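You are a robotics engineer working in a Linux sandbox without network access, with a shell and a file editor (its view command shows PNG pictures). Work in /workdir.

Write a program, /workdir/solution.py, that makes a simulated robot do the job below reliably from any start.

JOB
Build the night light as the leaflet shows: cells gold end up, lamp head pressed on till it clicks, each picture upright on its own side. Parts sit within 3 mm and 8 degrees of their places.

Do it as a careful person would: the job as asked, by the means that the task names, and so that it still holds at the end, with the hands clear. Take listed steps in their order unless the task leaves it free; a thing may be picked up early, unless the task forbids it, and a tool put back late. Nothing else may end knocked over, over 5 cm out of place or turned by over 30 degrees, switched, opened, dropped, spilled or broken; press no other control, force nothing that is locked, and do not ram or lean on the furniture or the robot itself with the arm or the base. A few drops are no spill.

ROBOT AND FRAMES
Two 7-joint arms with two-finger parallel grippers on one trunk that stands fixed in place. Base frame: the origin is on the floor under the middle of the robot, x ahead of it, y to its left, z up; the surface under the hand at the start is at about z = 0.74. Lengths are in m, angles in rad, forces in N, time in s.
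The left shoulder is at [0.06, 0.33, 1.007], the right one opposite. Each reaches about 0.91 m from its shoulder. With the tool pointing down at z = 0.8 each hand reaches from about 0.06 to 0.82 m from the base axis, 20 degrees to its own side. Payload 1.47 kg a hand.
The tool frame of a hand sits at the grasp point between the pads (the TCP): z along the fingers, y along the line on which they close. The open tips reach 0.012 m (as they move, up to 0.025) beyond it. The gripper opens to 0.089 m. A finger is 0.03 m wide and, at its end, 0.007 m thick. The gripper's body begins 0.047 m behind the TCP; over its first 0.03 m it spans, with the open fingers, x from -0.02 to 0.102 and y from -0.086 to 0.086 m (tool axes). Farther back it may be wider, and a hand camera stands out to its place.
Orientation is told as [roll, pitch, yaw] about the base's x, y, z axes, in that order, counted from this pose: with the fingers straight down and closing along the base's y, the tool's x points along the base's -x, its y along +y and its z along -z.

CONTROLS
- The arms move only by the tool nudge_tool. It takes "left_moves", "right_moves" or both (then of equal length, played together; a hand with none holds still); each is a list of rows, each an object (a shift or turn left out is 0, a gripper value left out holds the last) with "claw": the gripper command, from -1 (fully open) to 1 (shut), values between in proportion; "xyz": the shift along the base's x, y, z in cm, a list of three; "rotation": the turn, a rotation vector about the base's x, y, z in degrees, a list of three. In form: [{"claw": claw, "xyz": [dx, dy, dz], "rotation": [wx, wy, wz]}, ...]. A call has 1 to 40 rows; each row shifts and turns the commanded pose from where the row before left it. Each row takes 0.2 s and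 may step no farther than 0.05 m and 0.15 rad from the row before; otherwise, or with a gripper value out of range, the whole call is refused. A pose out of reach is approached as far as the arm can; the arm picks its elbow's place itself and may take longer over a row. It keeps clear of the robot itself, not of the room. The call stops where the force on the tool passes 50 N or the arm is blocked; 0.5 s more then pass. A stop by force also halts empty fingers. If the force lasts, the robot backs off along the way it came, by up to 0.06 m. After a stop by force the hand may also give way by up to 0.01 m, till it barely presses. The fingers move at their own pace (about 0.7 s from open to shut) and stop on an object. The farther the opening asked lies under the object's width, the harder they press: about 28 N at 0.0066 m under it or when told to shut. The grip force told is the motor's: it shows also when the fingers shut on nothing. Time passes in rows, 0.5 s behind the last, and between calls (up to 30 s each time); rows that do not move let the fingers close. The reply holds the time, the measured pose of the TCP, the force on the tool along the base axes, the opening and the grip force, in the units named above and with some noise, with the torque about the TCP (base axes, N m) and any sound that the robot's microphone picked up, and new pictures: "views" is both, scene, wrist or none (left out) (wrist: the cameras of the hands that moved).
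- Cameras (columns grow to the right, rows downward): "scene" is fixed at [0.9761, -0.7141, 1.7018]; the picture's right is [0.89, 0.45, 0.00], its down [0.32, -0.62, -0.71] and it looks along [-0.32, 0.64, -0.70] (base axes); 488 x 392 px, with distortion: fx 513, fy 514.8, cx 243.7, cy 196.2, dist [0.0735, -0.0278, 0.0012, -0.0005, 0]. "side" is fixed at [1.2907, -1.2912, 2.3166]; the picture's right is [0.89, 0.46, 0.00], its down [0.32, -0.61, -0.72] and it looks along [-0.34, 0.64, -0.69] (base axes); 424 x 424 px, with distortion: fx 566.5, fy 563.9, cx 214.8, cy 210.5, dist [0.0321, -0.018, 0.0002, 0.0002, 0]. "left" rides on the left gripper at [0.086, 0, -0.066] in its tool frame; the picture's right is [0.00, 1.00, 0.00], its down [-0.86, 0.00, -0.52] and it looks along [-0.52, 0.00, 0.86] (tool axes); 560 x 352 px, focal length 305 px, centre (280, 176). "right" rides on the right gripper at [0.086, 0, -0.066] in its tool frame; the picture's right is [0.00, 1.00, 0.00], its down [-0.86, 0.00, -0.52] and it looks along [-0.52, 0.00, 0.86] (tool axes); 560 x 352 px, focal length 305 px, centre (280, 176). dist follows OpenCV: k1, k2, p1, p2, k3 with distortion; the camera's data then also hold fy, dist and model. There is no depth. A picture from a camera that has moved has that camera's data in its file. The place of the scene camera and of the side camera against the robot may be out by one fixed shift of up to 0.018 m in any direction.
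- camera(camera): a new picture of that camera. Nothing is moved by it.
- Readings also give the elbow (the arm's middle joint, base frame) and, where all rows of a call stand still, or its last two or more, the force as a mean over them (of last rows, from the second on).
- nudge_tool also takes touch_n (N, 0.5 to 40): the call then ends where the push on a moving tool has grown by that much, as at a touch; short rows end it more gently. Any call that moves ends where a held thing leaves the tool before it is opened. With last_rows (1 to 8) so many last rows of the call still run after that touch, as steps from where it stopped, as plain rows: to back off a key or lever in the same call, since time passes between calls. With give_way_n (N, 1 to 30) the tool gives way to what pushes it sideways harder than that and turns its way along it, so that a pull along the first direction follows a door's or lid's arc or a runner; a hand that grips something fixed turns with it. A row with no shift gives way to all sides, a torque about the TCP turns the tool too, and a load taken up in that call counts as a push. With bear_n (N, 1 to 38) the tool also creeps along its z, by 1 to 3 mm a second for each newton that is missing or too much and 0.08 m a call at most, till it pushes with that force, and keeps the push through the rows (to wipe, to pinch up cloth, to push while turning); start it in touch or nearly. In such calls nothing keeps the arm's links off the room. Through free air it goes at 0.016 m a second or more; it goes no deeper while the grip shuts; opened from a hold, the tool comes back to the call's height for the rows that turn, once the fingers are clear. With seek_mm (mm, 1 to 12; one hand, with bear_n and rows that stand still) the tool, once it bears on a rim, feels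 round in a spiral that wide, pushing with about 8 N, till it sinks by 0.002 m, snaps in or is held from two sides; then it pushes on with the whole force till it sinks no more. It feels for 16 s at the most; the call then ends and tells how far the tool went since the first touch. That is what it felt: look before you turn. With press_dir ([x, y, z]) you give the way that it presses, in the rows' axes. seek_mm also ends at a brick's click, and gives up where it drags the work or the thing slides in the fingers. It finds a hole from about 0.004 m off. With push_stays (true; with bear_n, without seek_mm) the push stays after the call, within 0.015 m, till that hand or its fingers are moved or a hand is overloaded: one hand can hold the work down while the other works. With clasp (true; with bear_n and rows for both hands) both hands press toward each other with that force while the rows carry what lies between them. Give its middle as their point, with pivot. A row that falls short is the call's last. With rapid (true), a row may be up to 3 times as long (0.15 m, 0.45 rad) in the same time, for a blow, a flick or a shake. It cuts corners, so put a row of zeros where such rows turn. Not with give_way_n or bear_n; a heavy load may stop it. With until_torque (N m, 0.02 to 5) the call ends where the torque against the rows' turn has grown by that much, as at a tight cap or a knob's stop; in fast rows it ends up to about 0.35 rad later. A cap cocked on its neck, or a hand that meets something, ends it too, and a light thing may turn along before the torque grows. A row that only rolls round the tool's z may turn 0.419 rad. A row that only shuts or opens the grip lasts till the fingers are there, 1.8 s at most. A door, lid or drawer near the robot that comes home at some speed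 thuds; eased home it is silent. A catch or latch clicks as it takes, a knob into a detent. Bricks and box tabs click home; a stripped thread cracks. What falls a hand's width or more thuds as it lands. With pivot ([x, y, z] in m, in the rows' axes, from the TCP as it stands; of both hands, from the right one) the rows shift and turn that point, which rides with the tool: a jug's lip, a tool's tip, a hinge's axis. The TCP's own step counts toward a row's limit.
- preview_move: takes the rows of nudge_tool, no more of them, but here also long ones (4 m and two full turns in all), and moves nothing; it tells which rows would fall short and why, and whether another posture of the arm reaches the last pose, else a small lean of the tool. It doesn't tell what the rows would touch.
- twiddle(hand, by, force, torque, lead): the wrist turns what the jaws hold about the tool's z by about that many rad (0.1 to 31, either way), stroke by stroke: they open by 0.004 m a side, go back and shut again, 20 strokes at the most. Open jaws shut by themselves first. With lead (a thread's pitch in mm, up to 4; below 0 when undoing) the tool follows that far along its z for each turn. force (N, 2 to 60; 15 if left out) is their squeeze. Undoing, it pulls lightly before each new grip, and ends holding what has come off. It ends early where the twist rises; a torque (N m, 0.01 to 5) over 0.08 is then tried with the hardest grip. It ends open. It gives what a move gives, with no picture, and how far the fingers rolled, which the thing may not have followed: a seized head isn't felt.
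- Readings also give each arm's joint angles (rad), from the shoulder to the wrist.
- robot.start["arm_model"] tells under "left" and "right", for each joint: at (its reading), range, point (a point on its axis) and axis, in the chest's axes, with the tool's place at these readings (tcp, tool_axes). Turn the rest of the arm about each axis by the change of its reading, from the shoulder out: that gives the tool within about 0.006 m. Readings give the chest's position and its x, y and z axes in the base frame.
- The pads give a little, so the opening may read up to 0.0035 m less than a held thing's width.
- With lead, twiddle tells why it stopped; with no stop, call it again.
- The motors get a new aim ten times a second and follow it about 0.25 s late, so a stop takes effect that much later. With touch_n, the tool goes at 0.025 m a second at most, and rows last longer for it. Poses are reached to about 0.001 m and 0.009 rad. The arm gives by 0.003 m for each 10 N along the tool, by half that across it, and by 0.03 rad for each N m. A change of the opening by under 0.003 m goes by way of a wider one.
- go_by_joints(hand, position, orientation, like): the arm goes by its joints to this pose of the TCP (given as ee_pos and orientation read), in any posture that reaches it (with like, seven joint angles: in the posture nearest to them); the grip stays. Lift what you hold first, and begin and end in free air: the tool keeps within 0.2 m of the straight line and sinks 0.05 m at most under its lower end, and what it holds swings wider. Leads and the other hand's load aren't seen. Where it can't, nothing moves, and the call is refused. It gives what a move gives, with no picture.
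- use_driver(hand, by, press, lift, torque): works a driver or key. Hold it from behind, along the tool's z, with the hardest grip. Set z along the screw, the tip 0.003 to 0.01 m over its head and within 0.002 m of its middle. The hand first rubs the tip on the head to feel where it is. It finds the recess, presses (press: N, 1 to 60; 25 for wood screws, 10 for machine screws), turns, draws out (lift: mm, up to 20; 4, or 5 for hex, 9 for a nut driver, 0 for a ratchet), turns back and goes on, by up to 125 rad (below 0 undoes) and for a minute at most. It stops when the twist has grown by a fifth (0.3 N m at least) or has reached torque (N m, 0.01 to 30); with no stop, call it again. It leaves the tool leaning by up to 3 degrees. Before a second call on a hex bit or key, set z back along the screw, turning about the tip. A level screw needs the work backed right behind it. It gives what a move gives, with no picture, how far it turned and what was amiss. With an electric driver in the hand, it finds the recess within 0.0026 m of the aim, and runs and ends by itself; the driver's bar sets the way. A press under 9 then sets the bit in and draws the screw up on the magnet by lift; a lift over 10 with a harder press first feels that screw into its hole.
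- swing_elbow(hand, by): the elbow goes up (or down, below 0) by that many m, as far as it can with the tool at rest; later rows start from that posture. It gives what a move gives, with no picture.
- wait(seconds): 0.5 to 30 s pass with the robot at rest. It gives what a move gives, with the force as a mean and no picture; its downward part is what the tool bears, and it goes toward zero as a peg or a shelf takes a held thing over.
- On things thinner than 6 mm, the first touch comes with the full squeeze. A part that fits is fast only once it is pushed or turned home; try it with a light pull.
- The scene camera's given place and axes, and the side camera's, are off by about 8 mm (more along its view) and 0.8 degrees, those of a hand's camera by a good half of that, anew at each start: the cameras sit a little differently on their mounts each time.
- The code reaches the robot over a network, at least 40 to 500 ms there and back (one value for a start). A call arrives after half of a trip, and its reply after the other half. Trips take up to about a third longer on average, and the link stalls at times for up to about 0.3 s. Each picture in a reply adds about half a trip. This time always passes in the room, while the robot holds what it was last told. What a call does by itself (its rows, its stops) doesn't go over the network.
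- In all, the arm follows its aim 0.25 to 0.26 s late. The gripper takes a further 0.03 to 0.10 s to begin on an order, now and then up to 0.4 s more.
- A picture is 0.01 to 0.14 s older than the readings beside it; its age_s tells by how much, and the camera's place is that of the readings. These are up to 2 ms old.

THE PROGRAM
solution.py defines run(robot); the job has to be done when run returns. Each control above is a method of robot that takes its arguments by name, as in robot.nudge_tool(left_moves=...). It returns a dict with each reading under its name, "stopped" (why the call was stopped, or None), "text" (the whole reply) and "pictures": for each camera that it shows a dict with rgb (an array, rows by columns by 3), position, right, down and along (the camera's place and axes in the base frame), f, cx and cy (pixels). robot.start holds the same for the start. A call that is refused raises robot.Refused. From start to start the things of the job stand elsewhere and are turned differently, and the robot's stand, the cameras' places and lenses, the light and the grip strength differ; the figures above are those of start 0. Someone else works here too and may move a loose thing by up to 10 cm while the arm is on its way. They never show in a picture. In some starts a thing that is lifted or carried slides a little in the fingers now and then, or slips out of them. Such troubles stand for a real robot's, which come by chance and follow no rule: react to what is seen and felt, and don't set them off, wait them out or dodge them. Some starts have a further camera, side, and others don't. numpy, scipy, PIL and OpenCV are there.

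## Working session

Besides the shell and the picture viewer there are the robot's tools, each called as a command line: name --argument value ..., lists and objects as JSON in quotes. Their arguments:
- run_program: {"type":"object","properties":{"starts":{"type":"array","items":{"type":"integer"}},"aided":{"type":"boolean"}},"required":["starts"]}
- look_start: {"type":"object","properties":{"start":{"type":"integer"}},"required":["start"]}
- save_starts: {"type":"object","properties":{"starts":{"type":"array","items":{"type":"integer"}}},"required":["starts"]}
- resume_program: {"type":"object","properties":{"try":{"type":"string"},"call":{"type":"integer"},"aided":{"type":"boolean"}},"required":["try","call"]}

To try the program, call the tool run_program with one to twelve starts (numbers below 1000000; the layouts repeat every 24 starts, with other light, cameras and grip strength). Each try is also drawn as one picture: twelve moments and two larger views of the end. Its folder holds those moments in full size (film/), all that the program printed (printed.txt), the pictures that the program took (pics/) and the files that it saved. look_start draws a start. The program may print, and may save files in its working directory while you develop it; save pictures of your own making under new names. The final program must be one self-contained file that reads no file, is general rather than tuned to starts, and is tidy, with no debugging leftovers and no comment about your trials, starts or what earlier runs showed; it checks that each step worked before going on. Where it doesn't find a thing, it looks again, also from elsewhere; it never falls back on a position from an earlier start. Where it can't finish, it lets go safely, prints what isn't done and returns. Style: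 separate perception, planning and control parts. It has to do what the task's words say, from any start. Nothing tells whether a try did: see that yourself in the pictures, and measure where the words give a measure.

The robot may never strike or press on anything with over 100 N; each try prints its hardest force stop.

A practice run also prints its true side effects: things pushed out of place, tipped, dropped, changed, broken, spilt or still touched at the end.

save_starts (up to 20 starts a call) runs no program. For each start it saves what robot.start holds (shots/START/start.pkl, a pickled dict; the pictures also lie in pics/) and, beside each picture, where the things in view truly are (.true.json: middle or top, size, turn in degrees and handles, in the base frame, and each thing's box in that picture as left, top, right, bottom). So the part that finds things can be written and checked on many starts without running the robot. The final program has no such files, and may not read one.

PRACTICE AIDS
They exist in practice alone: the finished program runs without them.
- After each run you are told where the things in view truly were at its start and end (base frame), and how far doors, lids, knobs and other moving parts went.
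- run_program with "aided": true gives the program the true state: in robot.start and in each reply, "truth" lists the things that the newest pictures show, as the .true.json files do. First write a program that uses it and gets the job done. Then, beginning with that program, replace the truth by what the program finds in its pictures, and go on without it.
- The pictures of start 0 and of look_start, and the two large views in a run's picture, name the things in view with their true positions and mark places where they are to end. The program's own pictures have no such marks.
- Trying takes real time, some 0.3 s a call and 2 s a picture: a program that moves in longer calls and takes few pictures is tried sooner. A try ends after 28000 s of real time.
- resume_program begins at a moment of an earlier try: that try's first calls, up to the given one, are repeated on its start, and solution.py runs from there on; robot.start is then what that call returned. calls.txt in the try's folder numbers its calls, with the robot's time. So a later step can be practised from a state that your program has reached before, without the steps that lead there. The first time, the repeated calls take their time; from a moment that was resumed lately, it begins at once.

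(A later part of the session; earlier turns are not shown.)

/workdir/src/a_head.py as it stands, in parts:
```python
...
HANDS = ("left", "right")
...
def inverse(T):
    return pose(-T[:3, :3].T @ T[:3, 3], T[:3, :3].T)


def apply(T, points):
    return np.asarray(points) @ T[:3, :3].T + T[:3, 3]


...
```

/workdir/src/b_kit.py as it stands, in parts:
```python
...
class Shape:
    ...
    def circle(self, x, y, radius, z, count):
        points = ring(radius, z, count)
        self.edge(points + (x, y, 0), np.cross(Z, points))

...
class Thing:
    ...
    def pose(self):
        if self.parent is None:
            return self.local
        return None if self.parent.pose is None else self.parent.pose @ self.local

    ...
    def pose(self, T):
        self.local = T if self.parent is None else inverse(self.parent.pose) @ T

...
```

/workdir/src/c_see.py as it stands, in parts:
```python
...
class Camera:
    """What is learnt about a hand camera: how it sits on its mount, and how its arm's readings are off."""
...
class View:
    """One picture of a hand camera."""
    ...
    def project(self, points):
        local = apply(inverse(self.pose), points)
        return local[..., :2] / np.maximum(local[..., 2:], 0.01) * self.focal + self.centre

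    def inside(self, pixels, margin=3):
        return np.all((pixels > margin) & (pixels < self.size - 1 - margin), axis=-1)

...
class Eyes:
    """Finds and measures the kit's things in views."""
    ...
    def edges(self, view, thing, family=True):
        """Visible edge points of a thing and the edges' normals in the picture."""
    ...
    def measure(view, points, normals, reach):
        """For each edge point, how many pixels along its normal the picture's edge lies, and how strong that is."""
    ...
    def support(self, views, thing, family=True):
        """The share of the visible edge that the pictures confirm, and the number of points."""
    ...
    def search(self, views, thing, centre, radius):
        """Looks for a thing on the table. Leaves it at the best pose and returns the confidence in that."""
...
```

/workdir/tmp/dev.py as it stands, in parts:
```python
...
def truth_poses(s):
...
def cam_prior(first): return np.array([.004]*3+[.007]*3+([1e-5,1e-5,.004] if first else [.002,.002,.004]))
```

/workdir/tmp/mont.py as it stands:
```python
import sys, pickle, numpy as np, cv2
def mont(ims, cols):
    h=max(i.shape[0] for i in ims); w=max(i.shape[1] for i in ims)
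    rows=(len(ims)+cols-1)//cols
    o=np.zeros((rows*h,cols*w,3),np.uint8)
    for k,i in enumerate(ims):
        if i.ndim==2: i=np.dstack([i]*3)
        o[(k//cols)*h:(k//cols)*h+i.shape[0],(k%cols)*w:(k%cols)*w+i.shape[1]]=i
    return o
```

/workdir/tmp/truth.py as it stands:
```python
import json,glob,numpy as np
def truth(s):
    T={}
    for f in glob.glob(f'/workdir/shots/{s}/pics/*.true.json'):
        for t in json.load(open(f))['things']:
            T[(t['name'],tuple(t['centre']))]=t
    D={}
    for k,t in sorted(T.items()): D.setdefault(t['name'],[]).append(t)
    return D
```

```bash
cd /workdir && cat src/c_see.py src/d_arm.py tmp/dev.py tmp/surv.py
```

```text
# ----------------------------------------------------------------------------
# Perception
# ----------------------------------------------------------------------------

CAMERA_MOUNT = pose((0.0863, 0, -0.066), np.array([[0, 1, 0], [-0.8557, 0, -0.5174], [-0.5174, 0, 0.8557]]).T)

# Mean and spread of log(G), log(R/G) and log(B/G), each against the table's.
COLOURS = {
    "table": [((-0.1, 0.0, 0.0), (0.3, 0.04, 0.04))],
    "paper": [((-0.1, 0.05, -0.08), (0.3, 0.06, 0.07))],
    "milk": [((0.15, 0.06, -0.09), (0.25, 0.04, 0.045))],
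    "walnut": [((-0.8, 0.4, -0.27), (0.3, 0.09, 0.09))],
    "beech": [((-0.3, 0.3, -0.45), (0.3, 0.07, 0.1))],
    "black": [((-1.4, 0.05, 0.0), (0.7, 0.15, 0.15))],
    "red": [((-0.9, 0.9, -0.08), (0.4, 0.25, 0.1))],
    "print": [((-1.3, 0.6, -0.15), (0.45, 0.35, 0.3))],
    "gold": [((-0.2, 0.28, -1.2), (0.5, 0.1, 0.5))],
    "yellow": [((-0.2, 0.15, -0.8), (0.4, 0.08, 0.25))],
    "green": [((-0.4, -0.5, -0.2), (0.4, 0.2, 0.1))],
    "blue": [((-0.8, -0.5, 0.5), (0.45, 0.25, 0.2))],
    "pink": [((-0.45, 0.3, 0.03), (0.4, 0.09, 0.07))],
}
COLOURS["picture"] = [model for colour in PANEL_COLOURS.values() for model in COLOURS[colour]]


class Camera:
    """What is learnt about a hand camera: how it sits on its mount, and how its arm's readings are off."""

    def __init__(self):
        self.error = np.zeros(9)    # shift and turn on the mount, shift in the room
        self.calibrated = False

    @property
    def offset(self):
        return self.error[6:]


class View:
    """One picture of a hand camera."""

    def __init__(self, picture, camera, gap):
        axes = np.c_[picture["right"], picture["down"], picture["along"]]
        self.stated = pose(picture["position"], Rotation.from_matrix(axes).as_matrix())
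        self.camera, self.gap = camera, gap
        self.focal = picture["f"]
        self.centre = np.array([picture["cx"], picture["cy"]]) - 0.5
        self.image = cv2.GaussianBlur(picture["rgb"].astype(np.float32), (0, 0), 0.6)
        self.size = np.array(self.image.shape[1::-1])
        self.tints, self.level = self.against_table()
        self.cache = {}

    def against_table(self):
        """Colours as logarithms relative to the table, which is the commonest pale grey."""
        log = np.log(cv2.GaussianBlur(self.image, (0, 0), 0.8) + 4)
        tints = np.dstack([log[..., 1], log[..., 0] - log[..., 1], log[..., 2] - log[..., 1]])
        few = tints[::3, ::3].reshape(-1, 3)
        pale = few[(np.abs(few[:, 1]) < 0.17) & (np.abs(few[:, 2]) < 0.17)]
        if len(pale) < 100:
            pale = few
        pale = pale[pale[:, 0] > np.percentile(pale[:, 0], 90) - 0.55]
        grey = np.median(pale, axis=0)
        for _ in range(4):
            cooler = pale[:, 1] - pale[:, 2] < grey[1] - grey[2] + 0.03
            grey = np.median(pale[cooler], axis=0)
        return tints - grey.astype(np.float32), float(np.exp(grey[0]))

    @property
    def pose(self):
        error = self.camera.error
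        return shifted(self.stated @ pose(error[:3], turn(error[3:6])), error[6:])

    @property
    def tool(self):
        return shifted(self.stated @ inverse(CAMERA_MOUNT), self.camera.offset)

    def project(self, points):
        local = apply(inverse(self.pose), points)
        return local[..., :2] / np.maximum(local[..., 2:], 0.01) * self.focal + self.centre

    def inside(self, pixels, margin=3):
        return np.all((pixels > margin) & (pixels < self.size - 1 - margin), axis=-1)

    def fingers(self):
        return Thing("fingers", finger_shape(self.gap), self.tool).solids()

    def likeness(self, colour):
        """For each pixel, from 0 to 1, how well it suits the colour."""
        if colour not in self.cache:
            distance = np.min([(((self.tints - np.float32(mean)) / np.float32(spread)) ** 2).sum(-1)
                               for mean, spread in COLOURS[colour]], axis=0)
            self.cache[colour] = 1 / (1 + (distance / 8) ** 2)
        return self.cache[colour]

    def slopes(self, blur):
        """The structure tensor of the colour image, with gradients relative to the table's brightness."""
        if blur not in self.cache:
            image = cv2.GaussianBlur(self.image, (0, 0), blur) * (max(blur, 1.0) / self.level)
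            gx, gy = (cv2.Sobel(image, cv2.CV_32F, *order, scale=1 / 8) for order in ((1, 0), (0, 1)))
            self.cache[blur] = np.dstack([(gx * gx).sum(-1), (gx * gy).sum(-1), (gy * gy).sum(-1)])
        return self.cache[blur]


def lookup(image, pixels, method=cv2.INTER_LINEAR):
    flat = np.float32(pixels).reshape(-1, 2)
    padded = np.resize(flat, (-(-max(len(flat), 1) // 1024), 1024, 2))
    values = cv2.remap(image, padded, None, method)
    return values.reshape(-1, *image.shape[2:])[:len(flat)].reshape(*pixels.shape[:-1], *image.shape[2:])


def hidden(points, eye, solids, grow):
    """Which points a solid, grown by that much, hides from the eye."""
    result = np.zeros(len(points), bool)
    for frame, half, is_round in solids:
        back = inverse(frame)
        start = apply(back, points)
        ray = apply(back, eye) - start
        ray[np.abs(ray) < 1e-9] = 1e-9
        size = half + grow
        ends = np.sort([(-size - start) / ray, (size - start) / ray], axis=0)
        enter, leave = ends[0].max(1), ends[1].min(1)
        if is_round:
            a, b = (ray[:, :2] ** 2).sum(1), (start[:, :2] * ray[:, :2]).sum(1)
            root = np.sqrt(np.maximum(b * b - a * ((start[:, :2] ** 2).sum(1) - size[0] ** 2), 0))
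            enter, leave = np.maximum(enter, (-b - root) / a), np.minimum(leave, (-b + root) / a)
        result |= (leave > np.maximum(enter, 0)) & (enter < 1)
    return result


def outline_samples(view, corners):
    """Points and directions along the outline of a convex piece as the view sees it."""
    pixels = view.project(corners)
    order = cv2.convexHull(np.float32(pixels), returnPoints=False)[:, 0]
    order = np.r_[order, order[0]]
    way = np.r_[0, np.cumsum(norm(np.diff(pixels[order], axis=0)))]
    count = int(np.clip(way[-1] / 4, 10, 200))
    at = (np.arange(count) + 0.5) * way[-1] / count
    side = np.searchsorted(way, at) - 1
    a, b = corners[order[side]], corners[order[side + 1]]
    share = (at - way[side]) / (way[side + 1] - way[side])
    near, far = (np.maximum(apply(inverse(view.pose), p)[:, 2], 0.01) for p in (a, b))
    share = share * near / (share * near + (1 - share) * far)
    return a + share[:, None] * (b - a), unit(b - a)


class Eyes:
    """Finds and measures the kit's things in views."""

    def __init__(self, kit):
        self.kit = kit

    # What should be visible

    def in_sight(self, view, thing, points, own=True):
        """Which of the thing's points are in the picture and not hidden."""
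        eye = view.pose[:3, 3]
        seen = view.inside(view.project(points))
        others = [solid for other in self.kit.known() if other is not thing
                  and norm(other.pose[:3, 3] - thing.pose[:3, 3]) < 0.45 for solid in other.solids()]
        ahead = points + unit(eye - points) * 2 * MM
        for solids, grow, start in ((view.fingers(), 1.5 * MM, points), (others, 0.4 * MM, ahead),
                                    (thing.solids() if own else [], -0.4 * MM, points)):
            seen[seen] = ~hidden(start[seen], eye, solids, grow)
        return seen

    def edges(self, view, thing, family=True):
        """Visible edge points of a thing and the edges' normals in the picture."""
        points, tangents = [np.zeros((0, 3))], [np.zeros((0, 3))]
        for member in [m for m, _ in thing.family()] if family else [thing]:
            T, shape = member.pose, member.shape
            groups = [(apply(T, shape.points), shape.tangents @ T[:3, :3].T, True)]
            groups += [(*outline_samples(view, apply(T, hull)), False) for hull in shape.hulls]
            for p, t, own in groups:
                seen = self.in_sight(view, member, p, own)
                points.append(p[seen])
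                tangents.append(t[seen])
        points, tangents = np.vstack(points), np.vstack(tangents)
        along = unit(view.project(points + tangents * 1e-4) - view.project(points))
        return points, np.c_[along[:, 1], -along[:, 0]]

    # What the pictures show there

    @staticmethod
    def measure(view, points, normals, reach):
        """For each edge point, how many pixels along its normal the picture's edge lies, and how strong that is."""
        steps = np.arange(-np.ceil(reach) - 1, np.ceil(reach) + 1.01, 0.5)
        line = view.project(points)[:, None] + normals[:, None] * steps[:, None]
        along = np.c_[-normals[:, 1], normals[:, 0]][:, None]
        profile = sum(lookup(view.image, line + k * along, cv2.INTER_CUBIC) for k in (-1, 0, 1)) / 3
        slope = norm(profile[:, 2:] - profile[:, :-2]) / view.level
        before, here, after = slope[:, :-2], slope[:, 1:-1], slope[:, 2:]
        steps = steps[2:-2]
        merit = np.where((here >= before) & (here > after), np.sqrt(here) * np.exp(-0.5 * (steps / reach) ** 2), 0)
        pick = np.arange(len(points)), merit.argmax(1)
        fine = 0.25 * (before[pick] - after[pick]) / np.minimum(before[pick] - 2 * here[pick] + after[pick], -1e-6)
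        return steps[pick[1]] + np.clip(fine, -0.3, 0.3), np.where(merit[pick] > 0, here[pick], 0)

    def support(self, views, thing, family=True):
        """The share of the visible edge that the pictures confirm, and the number of points."""
        good = count = 0
        for view in views:
            points, normals = self.edges(view, thing, family)
            shift, strength = self.measure(view, points, normals, 2)
            slack = 1.1 if view.camera.calibrated else 2.5
            good += np.sum((np.abs(shift) < slack) * np.clip(strength / 0.05 - 0.4, 0, 1))
            count += len(points)
        return good / max(count, 1), count

    def colour_match(self, views, thing, colour=None):
        """How well the thing's own spots have their colour (or the one given); None if they are out of sight."""
        values = []
        for view in views:
            for own_colour, points in thing.shape.spots:
                if own_colour != "table":
                    points = apply(thing.pose, points)
                    points = points[self.in_sight(view, thing, points, own=False)]
                    values += list(lookup(view.likeness(colour or own_colour), view.project(points)))
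        return float(np.mean(values)) if len(values) >= 3 else None

    # Fitting

    def scan(self, views, thing, frame, spans, blur, family=True):
        """Moves the thing to the best of a grid of shifts and turns, given in that frame."""
        trials = np.array(list(itertools.product(*spans)), float)
        turns = Rotation.from_rotvec(trials[:, 3:]).as_matrix().astype(np.float32)
        score = np.zeros(len(trials))
        for view in views:
            points, normals = self.edges(view, thing, family)
            thin = slice(None, None, len(points) // 250 + 1)
            local, (nx, ny) = np.float32(apply(inverse(frame), points[thin])), np.float32(normals[thin].T)
            moved = local @ turns.transpose(0, 2, 1) + np.float32(trials[:, None, :3])
            xx, xy, yy = np.moveaxis(lookup(view.slopes(blur), view.project(apply(frame, moved))), -1, 0)
            across = np.maximum(xx * nx * nx + 2 * xy * nx * ny + yy * ny * ny, 0)
            slope = np.sqrt(across) * across / (xx + yy + 1e-9)
            score += (slope / (slope + 0.04)).sum(1) * (len(points) / max(len(local), 1))
        best = trials[np.argmax(score - 1e-3 * norm(trials))]
        thing.pose = frame @ pose(best[:3], turn(best[3:])) @ inverse(frame) @ thing.pose

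    def fit(self, views, priors, cameras=None, reaches=(3, 2, 1.5, 1.5), family=True):
        """Least-squares fit of things' poses (and cameras' errors) to the edges in the views.

        priors: for each thing its likeliest pose, a frame, and six spreads of shift and turn in that frame.
        cameras: for each camera to be calibrated its nine spreads.
        """
        cameras = cameras or {}
        spread = np.maximum(np.concatenate([p[2] for p in priors.values()] + list(cameras.values())), 1e-7)
        first = dict(zip(cameras, range(6 * len(priors), len(spread), 9)))
        for reach in reaches:
            state = []
            for thing, (likeliest, frame, _) in priors.items():
                D = inverse(frame) @ thing.pose @ inverse(likeliest) @ frame
                state += [D[:3, 3], turn_vector(D[:3, :3])]
            state = np.concatenate(state + [camera.error for camera in cameras])
            rows, shifts, trust = [], [], []
            for view, (k, (thing, (_, frame, _))) in itertools.product(views, enumerate(priors.items())):
                points, normals = self.edges(view, thing, family)
                shift, strength = self.measure(view, points, normals, reach)
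                eye = view.pose
                local = apply(inverse(eye), points)
                pull = np.c_[normals, -(normals * local[:, :2]).sum(1) / local[:, 2]] * view.focal / local[:, 2:]
                room = pull @ eye[:3, :3].T
                own = room @ frame[:3, :3]
                row = np.zeros((len(points), len(spread)))
                row[:, 6 * k:6 * k + 6] = np.c_[own, np.cross(apply(inverse(frame), points) - state[6 * k:6 * k + 3], own)]
                if view.camera in first:
                    row[:, first[view.camera]:first[view.camera] + 9] = -np.c_[pull, np.cross(local, pull), room]
                rows.append(row * spread)
                shifts.append(shift)
                trust.append(np.clip(strength / 0.08 - 0.25, 0, 1))
            rows, shifts, trust = np.vstack(rows), np.concatenate(shifts), np.concatenate(trust)
            step = np.zeros(len(spread))
            for width in (0.5, 0.3, 0.22, 0.22):
                weight = trust / (1 + ((shifts - rows @ step) / (width * reach)) ** 2) / 0.8 ** 2
                step = np.linalg.solve(rows.T @ (rows * weight[:, None]) + np.eye(len(step)),
                                       rows.T @ (weight * shifts) - state / spread)
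            state = state + step * spread
            for k, (thing, (likeliest, frame, _)) in enumerate(priors.items()):
                change = state[6 * k:6 * k + 6]
                thing.pose = frame @ pose(change[:3], turn(change[3:])) @ inverse(frame) @ likeliest
            for camera, k in first.items():
                camera.error = state[k:k + 9]

    @staticmethod
    def on_table(thing):
        """The prior of a thing that stands on the table."""
        return thing.pose, thing.pose, np.array([0.01, 0.01, 0, 0, 0, 0.1 if thing.shape.period else 0])

    def locate(self, views, thing, within=6 * MM, turned=0.09):
        """Measures a thing on the table whose place is roughly known."""
        for shift, angle, blur in ((within, turned, 1.6), (within / 3, turned / 3, 0.8)):
            shifts = np.linspace(-shift, shift, 9)
            angles = np.linspace(-angle, angle, 7) if thing.shape.period else [0]
            self.scan(views, thing, thing.pose, [shifts, shifts, [0], [0], [0], angles], blur)
        self.fit(views, {thing: self.on_table(thing)})

    def confidence(self, views, thing):
        """From 0 to 1, how surely the views show the thing where it is thought to be; None if they can't tell."""
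        edge, count = self.support(views, thing)
        matches = [self.colour_match(views, member) for member, _ in thing.family()]
        riders = [match for match in matches[1:] if match is not None]
        matches = [match for match in [matches[0], np.mean(riders) if riders else None] if match is not None]
        return None if count < 20 or not matches else float(np.sqrt(edge * np.mean(matches)))

    # Searching

    def candidates(self, views, thing, centre, radius, count=4):
        """Upright poses near centre at which the colours suit the thing, best first."""
        cell, pad = 4 * MM, 66 if thing is self.kit.leaflet else 34
        size = 2 * int(radius / cell) + 1
        steps = (np.arange(size + 2 * pad) - pad - size // 2) * cell
        ground = np.dstack(np.meshgrid(centre[0] + steps, centre[1] + steps, indexing="ij") + (np.zeros((len(steps),) * 2),))
        spots = {}
        for member, T in thing.family():
            for colour, points in member.shape.spots:
                spots.setdefault(colour, []).extend(apply(T, points))
        layers = {}

        def layer(colour, height):
            if (colour, height) not in layers:
                total, weight = 0.15, 0.5
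                for view in views:
                    pixels = view.project(ground + Z * (TABLE + height * 2 * cell))
                    clear = lookup(self.clear_of_fingers(view), pixels)
                    total, weight = total + clear * lookup(view.likeness(colour), pixels), weight + clear
                layers[colour, height] = total / weight
            return layers[colour, height]

        yaws = np.arange(0, max(thing.shape.period, 0.01), np.radians(7.5))
        scores = np.ones((len(yaws), size, size), np.float32)
        shares = {colour: np.sqrt(len(points)) for colour, points in spots.items()}
        for k, yaw in enumerate(yaws):
            for colour, points in spots.items():
                cells = np.round(apply(upright(0, 0, 0, yaw), points) / (cell, cell, 2 * cell)).astype(int)
                mean = sum(layer(colour, h)[pad + i:pad + i + size, pad + j:pad + j + size] for i, j, h in cells) / len(cells)
                scores[k] *= mean ** (shares[colour] / sum(shares.values()))
        found = []
        for _ in range(count):
            k, i, j = np.unravel_index(np.argmax(scores), scores.shape)
            found.append(upright(*ground[pad + i, pad + j, :2], TABLE, yaws[k]))
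            alike = np.abs(wrap(yaws - yaws[k], max(thing.shape.period, 0.01))) < 0.3
            scores[alike, max(i - 3, 0):i + 4, max(j - 3, 0):j + 4] = 0
        return found

    @staticmethod
    def clear_of_fingers(view):
        if "clear" not in view.cache:
            mask = np.ones(view.size[::-1], np.float32)
            for frame, half, _ in view.fingers():
                corners = view.project(apply(frame, grid(*[(-1, 1)] * 3) * (half + 2 * MM)))
                cv2.fillConvexPoly(mask, cv2.convexHull(np.int32(np.clip(corners, -2000, 2000))), 0)
            view.cache["clear"] = mask
        return view.cache["clear"]

    def search(self, views, thing, centre, radius):
        """Looks for a thing on the table. Leaves it at the best pose and returns the confidence in that."""
        results = []
        for candidate in self.candidates(views, thing, centre, radius):
            thing.pose = candidate
            self.locate(views, thing, within=9 * MM, turned=0.12)
            results.append((self.confidence(views, thing) or 0.0, thing.pose))
            if results[-1][0] > 0.8:
                break
        confidence, thing.pose = max(results, key=lambda result: result[0])
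        return confidence

# ----------------------------------------------------------------------------
# Planning: what the arms can reach
# ----------------------------------------------------------------------------

FINGERS_DOWN = np.diag([-1.0, 1.0, -1.0])


def tool_rotation(heading, tilt=0.0, roll=0.0):
    """The camera faces along heading; a tilt above 0 raises it over the fingers."""
    return Rotation.from_euler("xyz", [roll, tilt, heading]).as_matrix() @ FINGERS_DOWN


def tool_angles(T):
    """Roll, tilt and heading of a tool pose."""
    return Rotation.from_matrix(T[:3, :3] @ FINGERS_DOWN).as_euler("xyz")


class Arm:
    """Kinematics of one arm, in the posture with the elbow straight up."""

    WRIST_STOP = 2.7    # joint 7 is kept within this, well short of its ends

    def __init__(self, start, hand):
        model = start["arm_model"][hand]
        chest = pose(start["chest position"], np.array(start["chest axes"]).T)
        undo, points, axes = np.eye(4), [], []
        for angle, point, axis in zip(model["at"], model["point"], model["axis"]):
            points.append(apply(undo, point))
            axes.append(undo[:3, :3] @ axis)
            R = turn(-angle * unit(np.array(axis)))
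            undo = undo @ pose(point - R @ point, R)
        self.shoulder = apply(chest, points[1])
        self.upper, self.fore = points[3] - points[1], points[5] - points[3]
        self.wrist = apply(undo, model["tcp"]) - points[5]
        self.sense = np.sign(axes[0][2])
        self.limits = np.array(model["range"])
        self.length = norm(self.upper) + norm(self.fore)

    def azimuth(self, point):
        return np.arctan2(point[1] - self.shoulder[1], point[0] - self.shoulder[0])

    def posture(self, T):
        """Joint angles, spare reach, elbow and wrist centre for a tool pose."""
        a, b = norm(self.upper), norm(self.fore)
        axis = T[:3, 2]
        flange = T[:3, 3] - self.wrist[2] * axis - self.shoulder
        forearm = unit(flange)
        for _ in range(6):
            wrist = flange + self.wrist[0] * unit(forearm - (forearm @ axis) * axis)
            span = np.clip(norm(wrist), abs(a - b) + 0.01, self.length - 1e-4)
            rise = np.arctan2(wrist[2], norm(wrist[:2]))
            upper = np.pi / 2 - rise - np.arccos((a * a + span * span - b * b) / (2 * a * span))
            fore = np.pi / 2 - rise + np.arccos((b * b + span * span - a * a) / (2 * b * span))
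            pitch = fore - np.arctan2(self.fore[0], self.fore[2])
            out = unit(wrist * [1, 1, 0])
            forearm = out * np.sin(pitch) + Z * np.cos(pitch)
        swing = np.arctan2(out[1], out[0])
        q2 = upper - np.arctan2(self.upper[0], self.upper[2])
        W = turn(Y * -pitch) @ turn(Z * -swing) @ T[:3, :3] @ turn(Z * np.pi)
        q5, q6, q7 = np.arctan2(W[1, 2], W[0, 2]), np.arccos(np.clip(W[2, 2], -1, 1)), np.arctan2(W[2, 1], -W[2, 0])
        joints = np.array([self.sense * swing, q2, 0.0, pitch - q2, self.sense * q5, q6, self.sense * q7])
        elbow = self.shoulder + a * (out * np.sin(upper) + Z * np.cos(upper))
        return joints, self.length - norm(wrist), elbow, self.shoulder + wrist

    def strain(self, T, wrist_stop=WRIST_STOP):
        """0 for an easy pose, more near a limit, infinite out of reach."""
        q, spare, _, _ = self.posture(T)
        inside = np.all((q > self.limits[:, 0] + 0.12)[:6] & (q < self.limits[:, 1] - 0.12)[:6])
        if spare < 5 * MM or not inside or abs(q[6]) > wrist_stop or abs(q[4]) > 1.6 or q[5] < 0.3:
            return np.inf
        return (max(0.0, 1 - spare / 0.03) ** 2 + max(0.0, abs(q[6]) - 2.3) + max(0.0, 0.55 - q[5]) * 2
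                + max(0.0, q[3] - 2.6))

    def sweep(self, A, B, wrist_angle=None, stride=0.04, twist=0.13):
        """Tool poses from A to B, turning the way round that joint 7 allows."""
        a, b = tool_angles(A), tool_angles(B)
        first, last = self.posture(A)[0][6], self.posture(B)[0][6]
        if wrist_angle is not None:
            first = wrist_angle + wrap(first - wrist_angle)
        guess = -self.sense * (last - first) + wrap(self.azimuth(B[:3, 3]) - self.azimuth(A[:3, 3]))
        change = wrap(b - a)
        if norm(B[:3, 3] - A[:3, 3]) > 0.03 or norm(change) > 0.2:
            change[2] = guess + wrap(change[2] - guess)
        count = int(max(norm(B[:3, 3] - A[:3, 3]) / stride, (abs(change[2]) + norm(change[:2])) / twist)) + 1
        poses = []
        for share in np.arange(1, count + 1) / count:
            roll, tilt, heading = a + share * change
            poses.append(pose(A[:3, 3] + share * (B[:3, 3] - A[:3, 3]), tool_rotation(heading, tilt, roll)))
        return poses
import sys,pickle,glob,re,time,os
sys.path.insert(0,'/workdir/tmp')
for f in sorted(glob.glob('/workdir/src/[a-f]_*.py')): exec(compile(open(f).read(),f,'exec'))
from truth import truth
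from mont import mont
np.set_printoptions(precision=3,suppress=True,linewidth=170)
def overlay(eyes,view,things,s=2,spots=False,gamma=.65):
    im=cv2.resize((255*(np.clip(view.image[:,:,::-1],0,255)/255.)**gamma).astype(np.uint8),None,fx=s,fy=s,interpolation=cv2.INTER_CUBIC)
    for t in things:
        if t.pose is None: continue
        P,n=eyes.edges(view,t)
        sh,st=eyes.measure(view,P,n,2)
        for p,a,b in zip(view.project(P),sh,st): cv2.circle(im,tuple((((p+.5)*s-.5)*8).round().astype(int).tolist()),8,(0,255,0) if abs(a)<1.1 and b>.04 else (0,0,255),-1,cv2.LINE_AA,3)
    return im
def truth_poses(s):
    D=truth(s%24); o={}
    def T(t,off=(0,0,0)): return upright(t['centre'][0],t['centre'][1],TABLE,np.radians(t['yaw']))@pose(off)
    for k,n,off in (('base','night light base',(0,.002,0)),('frame','top frame',(0,0,0)),('roof','lantern roof',(0,0,0)),('lamp','lamp head',(0,0,0)),('leaflet','night light leaflet',(0,-.0965,0))):
        if n in D: o[k]=T(D[n][0],off)
    o['rack']=T(D['cat panel'][0],(0,-.02,0))
    c=np.mean([t['centre'] for t in D['battery cell']],0) if 'battery cell' in D else None
    if c is not None: o['tray']=T({'centre':c,'yaw':D['battery cell'][0]['yaw']},(0,.055,0))
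    return o
def cam_prior(first): return np.array([.004]*3+[.007]*3+([1e-5,1e-5,.004] if first else [.002,.002,.004]))
def run(robot):
    import pickle
    st=robot.start; sc=st['pictures']['scene']
    c=sc['position']+sc['along']*(0.78-sc['position'][2])/sc['along'][2]
    out={'start':st,'views':[]}
    last=st; arms={h:Arm(st,h) for h in HANDS}
    def cur(h): r,t,y=last[h+'_orientation']; return pose(last[h+'_ee_pos'],tool_rotation(y,t,r))
    def go(h,T):
        nonlocal last
        Ps=[cur(h)]+arms[h].sweep(cur(h),T,last[h+'_joint angles'][6])
        rows=[{'xyz':((b-a)[:3,3]*100).tolist(),'rotation':np.degrees(turn_vector(b[:3,:3]@a[:3,:3].T)).tolist()} for a,b in zip(Ps,Ps[1:])]+[{'xyz':[0,0,0]}]*2
        for k in range(0,len(rows),40): last=robot.nudge_tool(**{h+'_moves':rows[k:k+40]},views='none')
        e=(cur(h)-T)[:3,3]
        log.append(f"{h} {last['stopped']} {e.round(3)} {last[h+'_joint angles']} {arms[h].posture(T)[0].round(2)} {last[h+'_elbow']}")
        if norm(e)>.008: print(log[-1])
    log=[]
    def look(h,xy,z):
        arm=arms[h]; az=arm.azimuth(xy); d=max(norm(xy-arm.shoulder[:2]),.42)
        while True:
            xy=arm.shoulder[:2]+d*np.array([np.cos(az),np.sin(az)])
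            R=tool_rotation(az+np.pi,np.radians(31)); T=pose(np.r_[xy,z]-R@[.086,0,-.066],R)
            if arm.strain(T)<.5 or d<.3: break
            d-=.02
        go(h,T); out['views'].append((h,robot.camera(camera=h)['pictures'][h]))
    for h in ('right','left'):
        T=cur(h); T[2,3]=1.09; go(h,T)
    go('right',pose([.33,-.42,1.09],tool_rotation(np.pi)))
    look('left',c[:2]+[-.12,.1],1.17); look('left',c[:2]+[.1,.1],1.17)
    go('left',pose([.33,.45,1.09],tool_rotation(np.pi)))
    look('right',c[:2]+[-.1,-.15],1.17); look('right',c[:2]+[.12,-.15],1.17)
    pickle.dump(out,open('survey.pkl','wb')); open('log.txt','w').write('\n'.join(log))
```

View /workdir/start0/pics/000_scene.png

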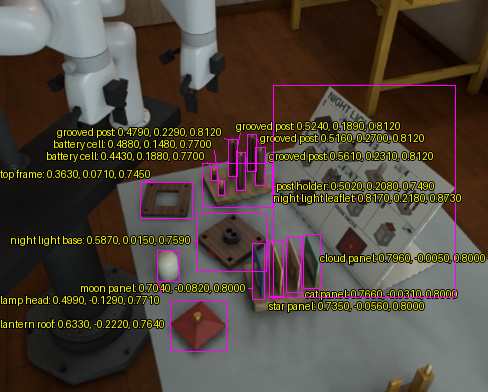

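```bash
cd /workdir && cat tmp/truth.py tmp/mont.py tmp/show.py tmp/t1.py; ls runs/008_start0 runs/004_start0 runs/005_start2; python3 -c "
import sys; sys.path.insert(0,'tmp')
from truth import truth
for k,v in truth(0).items():
    for t in v: print(k,t)
"
```

```text
import json,glob,numpy as np
def truth(s):
    T={}
    for f in glob.glob(f'/workdir/shots/{s}/pics/*.true.json'):
        for t in json.load(open(f))['things']:
            T[(t['name'],tuple(t['centre']))]=t
    D={}
    for k,t in sorted(T.items()): D.setdefault(t['name'],[]).append(t)
    return D
import sys, pickle, numpy as np, cv2
def mont(ims, cols):
    h=max(i.shape[0] for i in ims); w=max(i.shape[1] for i in ims)
    rows=(len(ims)+cols-1)//cols
    o=np.zeros((rows*h,cols*w,3),np.uint8)
    for k,i in enumerate(ims):
        if i.ndim==2: i=np.dstack([i]*3)
        o[(k//cols)*h:(k//cols)*h+i.shape[0],(k%cols)*w:(k%cols)*w+i.shape[1]]=i
    return o
import sys; sys.path.insert(0,'/workdir/tmp')
from mont import *
# show.py dir scale cols names...
d=sys.argv[1]; s=float(sys.argv[2]); cols=int(sys.argv[3])
ims=[]
for n in sys.argv[4:]:
    im=cv2.imread(f'{d}/{n}.png')
    im=(255*(im/255.)**0.65).astype(np.uint8)
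    im=cv2.resize(im,None,fx=s,fy=s,interpolation=cv2.INTER_CUBIC if s>=1 else cv2.INTER_AREA); cv2.putText(im,n,(5,20),0,0.6,(0,255,255),1); ims.append(im)
cv2.imwrite('/workdir/tmp/m.png',mont(ims,cols))
exec(open('/workdir/tmp/dev.py').read())
from rect import rect
kit=Kit(); eyes=Eyes(kit)
for k,T in truth_poses(2).items(): getattr(kit,k).pose=T
cams={h:Camera() for h in HANDS}
V={}
for h,ns in (('left','post0 post1 post2 cell0 frame0 base0 base1 base2'),('right','lamp0 lamp1 roof0 roof1 pan0 pan1')):
    for n in ns.split(): V[n]=View(pickle.load(open(f'runs/005_start2/{n}.pkl','rb'))['pic'],cams[h],.0888)
views=list(V.values())
t=time.time()
eyes.fit(views,{t:eyes.on_table(t) for t in (kit.base,kit.frame,kit.tray)},{cams['left']:cam_prior(1),cams['right']:cam_prior(0)},reaches=(10,8,6,4,3,2,1.5,1.5))
print(time.time()-t)
for h in HANDS: cams[h].calibrated=True; print(cams[h].error*1000)
for t in (kit.rack,kit.roof,kit.lamp): eyes.locate(views,t)
for k,T in truth_poses(2).items():
    t=getattr(kit,k); print(k,(t.pose-T)[:3,3]*1000,np.degrees(wrap(yaw_of(t.pose)-yaw_of(T))).round(1),eyes.support(views,t),eyes.confidence(views,t))
ims=[overlay(eyes,V[n],kit.loose,4) for n in ('lamp0','lamp1','pan0','pan1')]
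cv2.imwrite('tmp/m.png',mont([ims[0][400:1000,800:1400],ims[1][400:1000,800:1400],ims[2][350:1150,200:1000][100:700,100:700],ims[3][250:850,50:650],ims[3][250:850,750:1350],ims[3][550:1150,1050:1650]],3))
runs/004_start0:
calls.txt
film
film.png
leaf0.pkl
leaf0.png
leaf1.pkl
leaf1.png
leaf2.pkl
leaf2.png
leaf3.pkl
leaf3.png
leaf4.pkl
leaf4.png
leaf5.pkl
leaf5.png
leaf6.pkl
leaf6.png
pics
printed.txt
solution.py

runs/005_start2:
base0.pkl
base0.png
base1.pkl
base1.png
base2.pkl
base2.png
calls.txt
cell0.pkl
cell0.png
film
film.png
frame0.pkl
frame0.png
lamp0.pkl
lamp0.png
lamp1.pkl
lamp1.png
pan0.pkl
pan0.png
pan1.pkl
pan1.png
pics
post0.pkl
post0.png
post1.pkl
post1.png
post2.pkl
post2.png
printed.txt
roof0.pkl
roof0.png
roof1.pkl
roof1.png
solution.py

runs/008_start0:
calls.txt
film
film.png
log.txt
pics
printed.txt
solution.py
survey.pkl
battery cell {'name': 'battery cell', 'centre': [0.443, 0.188, 0.77], 'size': [0.014, 0.014, 0.049], 'yaw': -42.0, 'tilt': 0, 'foot_top_z': [0.746, 0.795], 'box': [280, 97, 295, 123]}
battery cell {'name': 'battery cell', 'centre': [0.488, 0.148, 0.77], 'size': [0.014, 0.014, 0.049], 'yaw': -42.0, 'tilt': 0, 'foot_top_z': [0.746, 0.795], 'box': [242, 136, 258, 163]}
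cat panel {'name': 'cat panel', 'centre': [0.766, -0.031, 0.8], 'size': [0.084, 0.003, 0.109], 'yaw': -50.0, 'tilt': 0, 'foot_top_z': [0.746, 0.855]}
cloud panel {'name': 'cloud panel', 'centre': [0.796, -0.005, 0.8], 'size': [0.084, 0.003, 0.109], 'yaw': -50.0, 'tilt': 0, 'foot_top_z': [0.746, 0.855], 'box': [149, 306, 184, 352]}
grooved post {'name': 'grooved post', 'centre': [0.479, 0.229, 0.812], 'size': [0.018, 0.018, 0.132], 'yaw': -42.0, 'tilt': 0, 'foot_top_z': [0.746, 0.878], 'box': [312, 126, 355, 203]}
grooved post {'name': 'grooved post', 'centre': [0.516, 0.27, 0.812], 'size': [0.018, 0.018, 0.132], 'yaw': -132.0, 'tilt': 0, 'foot_top_z': [0.746, 0.878], 'box': [345, 155, 396, 236]}
grooved post {'name': 'grooved post', 'centre': [0.524, 0.189, 0.812], 'size': [0.018, 0.018, 0.132], 'yaw': -42.0, 'tilt': 0, 'foot_top_z': [0.746, 0.878], 'box': [275, 162, 303, 243]}
grooved post {'name': 'grooved post', 'centre': [0.561, 0.231, 0.812], 'size': [0.018, 0.018, 0.132], 'yaw': 48.0, 'tilt': 0, 'foot_top_z': [0.746, 0.878], 'box': [310, 188, 345, 271]}
lamp head {'name': 'lamp head', 'centre': [0.499, -0.129, 0.771], 'size': [0.046, 0.046, 0.063], 'yaw': 116.0, 'tilt': 0, 'foot_top_z': [0.74, 0.803], 'box': [0, 126, 45, 183]}
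lantern roof {'name': 'lantern roof', 'centre': [0.633, -0.222, 0.764], 'size': [0.084, 0.084, 0.048], 'yaw': -111.0, 'tilt': 0, 'foot_top_z': [0.74, 0.788], 'box': [0, 212, 28, 261]}
moon panel {'name': 'moon panel', 'centre': [0.704, -0.082, 0.8], 'size': [0.084, 0.003, 0.109], 'yaw': -50.0, 'tilt': 0, 'foot_top_z': [0.746, 0.855], 'box': [49, 274, 107, 347]}
night light base {'name': 'night light base', 'centre': [0.587, 0.015, 0.759], 'size': [0.12, 0.124, 0.038], 'yaw': -21.0, 'tilt': 0, 'foot_top_z': [0.74, 0.778], 'box': [103, 152, 214, 254]}
night light leaflet {'name': 'night light leaflet', 'centre': [0.817, 0.218, 0.873], 'size': [0.42, 0.193, 0.265], 'yaw': -35.0, 'tilt': 0, 'foot_top_z': [0.74, 1.005], 'box': [196, 206, 424, 352]}
post holder {'name': 'post holder', 'centre': [0.502, 0.208, 0.749], 'size': [0.118, 0.158, 0.018], 'yaw': -42.0, 'tilt': 0, 'foot_top_z': [0.74, 0.758], 'box': [220, 64, 387, 216]}
star panel {'name': 'star panel', 'centre': [0.735, -0.056, 0.8], 'size': [0.084, 0.003, 0.109], 'yaw': -50.0, 'tilt': 0, 'foot_top_z': [0.746, 0.855]}
top frame {'name': 'top frame', 'centre': [0.363, 0.071, 0.745], 'size': [0.12, 0.12, 0.011], 'yaw': -65.0, 'tilt': 0, 'foot_top_z': [0.74, 0.751], 'box': [82, 0, 251, 101]}
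```

```bash
cd /workdir && cat > tmp/t2.py <<'E'
exec(open('/workdir/tmp/dev.py').read())
ims=[]
for n,box in (('lamp0',(200,100)),('lamp1',(200,100)),('roof0',(190,80)),('roof1',(190,80))):
    im=pickle.load(open(f'runs/005_start2/{n}.pkl','rb'))['pic']['rgb'][:,:,::-1]
    im=(255*(im/255.)**.65).astype(np.uint8)
    ims.append(cv2.resize(im[box[1]:box[1]+180,box[0]:box[0]+180],None,fx=4,fy=4,interpolation=cv2.INTER_CUBIC))
cv2.imwrite('tmp/m.png',mont(ims,2))
E
python3 tmp/t2.py
```

```text
(no output)
```

View /workdir/tmp/m.png

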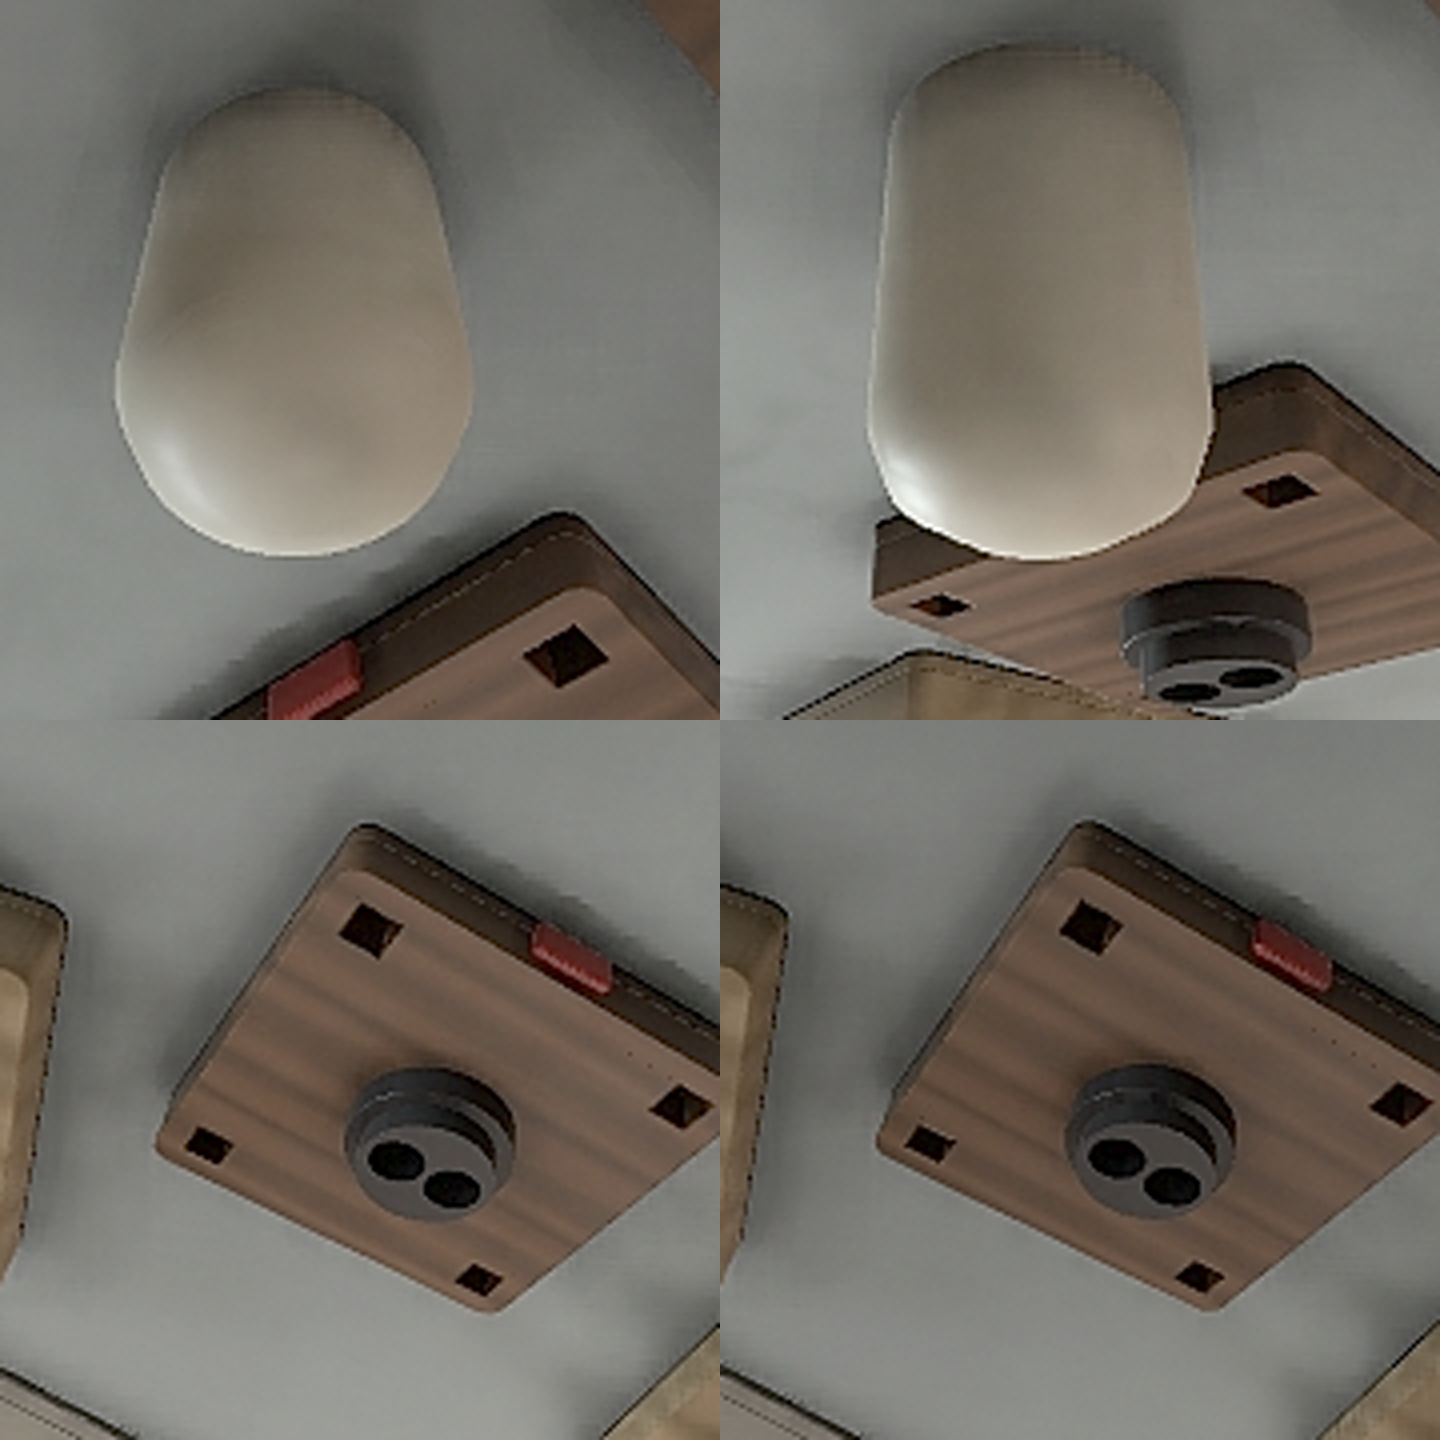

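```bash
cd /workdir && df -h . | tail -1 && cat > tmp/t3.py <<'E'
exec(open('/workdir/tmp/dev.py').read())
S={}
for f in sorted(glob.glob('runs/008_start*/survey.pkl'))+['runs/007_start19/survey.pkl']:
    s=int(re.search(r'start(\d+)',f).group(1)); D=pickle.load(open(f,'rb'))
    kit=Kit(); eyes=Eyes(kit); tp=truth_poses(s)
    for k,T in tp.items(): getattr(kit,k).pose=T
    cams={h:Camera() for h in HANDS}
    views=[View(p,cams[h],.0888) for h,p in D['views']]
    t=time.time()
    pr={t:(t.pose,t.pose,np.array([.0004,.0004,0,0,0,.008])) for t in (kit.base,kit.frame,kit.tray,kit.rack) if t.pose is not None}
    eyes.fit(views,pr,{cams[h]:cam_prior(0) for h in HANDS},reaches=(6,5,4,3,2,1.5,1.5))
    for h in HANDS: cams[h].calibrated=True
    print(s,round(time.time()-t,1),[(t.name,np.round(eyes.support(views,t),2).tolist()) for t in kit.loose if t.pose is not None])
    S[s]=dict(poses={k:getattr(kit,k).pose for k in tp},cams={h:cams[h].error for h in HANDS},file=f)
pickle.dump(S,open('tmp/surv_fit.pkl','wb'))
E
python3 tmp/t3.py
cat >> tmp/dev.py <<'E'
def load_survey(s):
    R=pickle.load(open('/workdir/tmp/surv_fit.pkl','rb'))[s]; D=pickle.load(open('/workdir/'+R['file'],'rb'))
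    kit=Kit(); eyes=Eyes(kit); cams={h:Camera() for h in HANDS}
    for k,T in R['poses'].items(): getattr(kit,k).pose=T
    for h in HANDS: cams[h].error=R['cams'][h]; cams[h].calibrated=True
    return kit,eyes,[View(p,cams[h],.0888) for h,p in D['views']]
SURV=[0,3,7,9,12,13,15,17,19,20,23]
def crop(eyes,view,thing,r=.07,size=400,things=None,z=.02):
    c=apply(thing.pose,[0,0,z]); p=view.project(c); d=apply(inverse(view.pose),c)[2]; rp=r/d*view.focal; s=size/2/rp
    M=np.array([[s,0,size/2-s*p[0]],[0,s,size/2-s*p[1]]])
    im=cv2.warpAffine((255*(np.clip(view.image[:,:,::-1],0,255)/255.)**.65).astype(np.uint8),M,(size,size),flags=cv2.INTER_CUBIC)
    for t in ([thing] if things is None else things):
        P,n=eyes.edges(view,t); sh,st=eyes.measure(view,P,n,2)
        for q,a,b in zip(view.project(P),sh,st): cv2.circle(im,tuple(((q*s+M[:,2])*8).round().astype(int).tolist()),8,(0,255,0) if abs(a)<1.1 and b>.04 else (0,0,255),-1,cv2.LINE_AA,3)
    return im
E
cat > tmp/t4.py <<'E'
exec(open('/workdir/tmp/dev.py').read())
ims=[]
for s in (0,3,9,17):
    kit,eyes,views=load_survey(s)
    vs=[v for v in views if v.inside(v.project(kit.roof.pose[:3,3]),20)]
    for v in vs[:3]: ims.append(crop(eyes,v,kit.roof))
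cv2.imwrite('tmp/m.png',mont(ims,4))
E
python3 tmp/t4.py
```

```text
/dev/vda        252G  1.6G   80G   2% /
0 6.3 [('base', [0.99, 793.0]), ('post holder', [0.89, 1226.0]), ('panel holder', [0.98, 511.0]), ('top frame', [0.85, 442.0]), ('roof', [0.38, 100.0]), ('lamp head', [0.89, 119.0]), ('leaflet', [0.63, 168.0])]
12 5.5 [('base', [0.96, 796.0]), ('post holder', [0.94, 932.0]), ('panel holder', [0.98, 595.0]), ('top frame', [0.97, 516.0]), ('roof', [0.68, 261.0]), ('lamp head', [0.95, 96.0])]
13 5.9 [('base', [0.98, 652.0]), ('post holder', [0.92, 1235.0]), ('panel holder', [0.99, 216.0]), ('top frame', [0.88, 509.0]), ('roof', [0.51, 133.0]), ('lamp head', [0.75, 129.0]), ('leaflet', [0.51, 206.0])]
15 5.1 [('base', [0.97, 710.0]), ('post holder', [0.9, 1335.0]), ('panel holder', [0.98, 452.0]), ('top frame', [0.86, 480.0]), ('roof', [0.67, 139.0]), ('lamp head', [0.78, 142.0])]
17 5.0 [('base', [0.98, 627.0]), ('post holder', [0.92, 1211.0]), ('panel holder', [0.98, 463.0]), ('top frame', [0.94, 475.0]), ('roof', [0.66, 135.0]), ('lamp head', [0.92, 148.0])]
20 4.2 [('base', [0.97, 625.0]), ('post holder', [0.93, 1226.0]), ('panel holder', [0.98, 438.0]), ('top frame', [0.93, 502.0]), ('roof', [0.57, 126.0]), ('lamp head', [0.91, 133.0])]
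23 5.2 [('base', [0.99, 654.0]), ('post holder', [0.89, 792.0]), ('panel holder', [0.97, 775.0]), ('top frame', [0.85, 294.0]), ('roof', [0.63, 192.0]), ('lamp head', [0.83, 63.0])]
3 5.3 [('base', [0.99, 750.0]), ('post holder', [0.92, 968.0]), ('panel holder', [0.86, 522.0]), ('top frame', [0.97, 340.0]), ('roof', [0.66, 195.0]), ('lamp head', [0.93, 126.0])]
7 5.1 [('base', [0.99, 649.0]), ('post holder', [0.91, 1187.0]), ('panel holder', [0.98, 600.0]), ('top frame', [0.92, 621.0]), ('roof', [0.68, 130.0]), ('lamp head', [0.85, 71.0])]
9 4.9 [('base', [0.97, 710.0]), ('post holder', [0.88, 474.0]), ('panel holder', [0.96, 670.0]), ('top frame', [0.86, 323.0]), ('roof', [0.62, 228.0]), ('lamp head', [0.86, 105.0]), ('leaflet', [0.38, 246.0])]
19 4.4 [('base', [0.94, 719.0]), ('post holder', [0.91, 1021.0]), ('panel holder', [0.97, 492.0]), ('top frame', [0.99, 378.0]), ('roof', [0.69, 233.0]), ('lamp head', [0.9, 132.0]), ('leaflet', [0.51, 246.0])]
```

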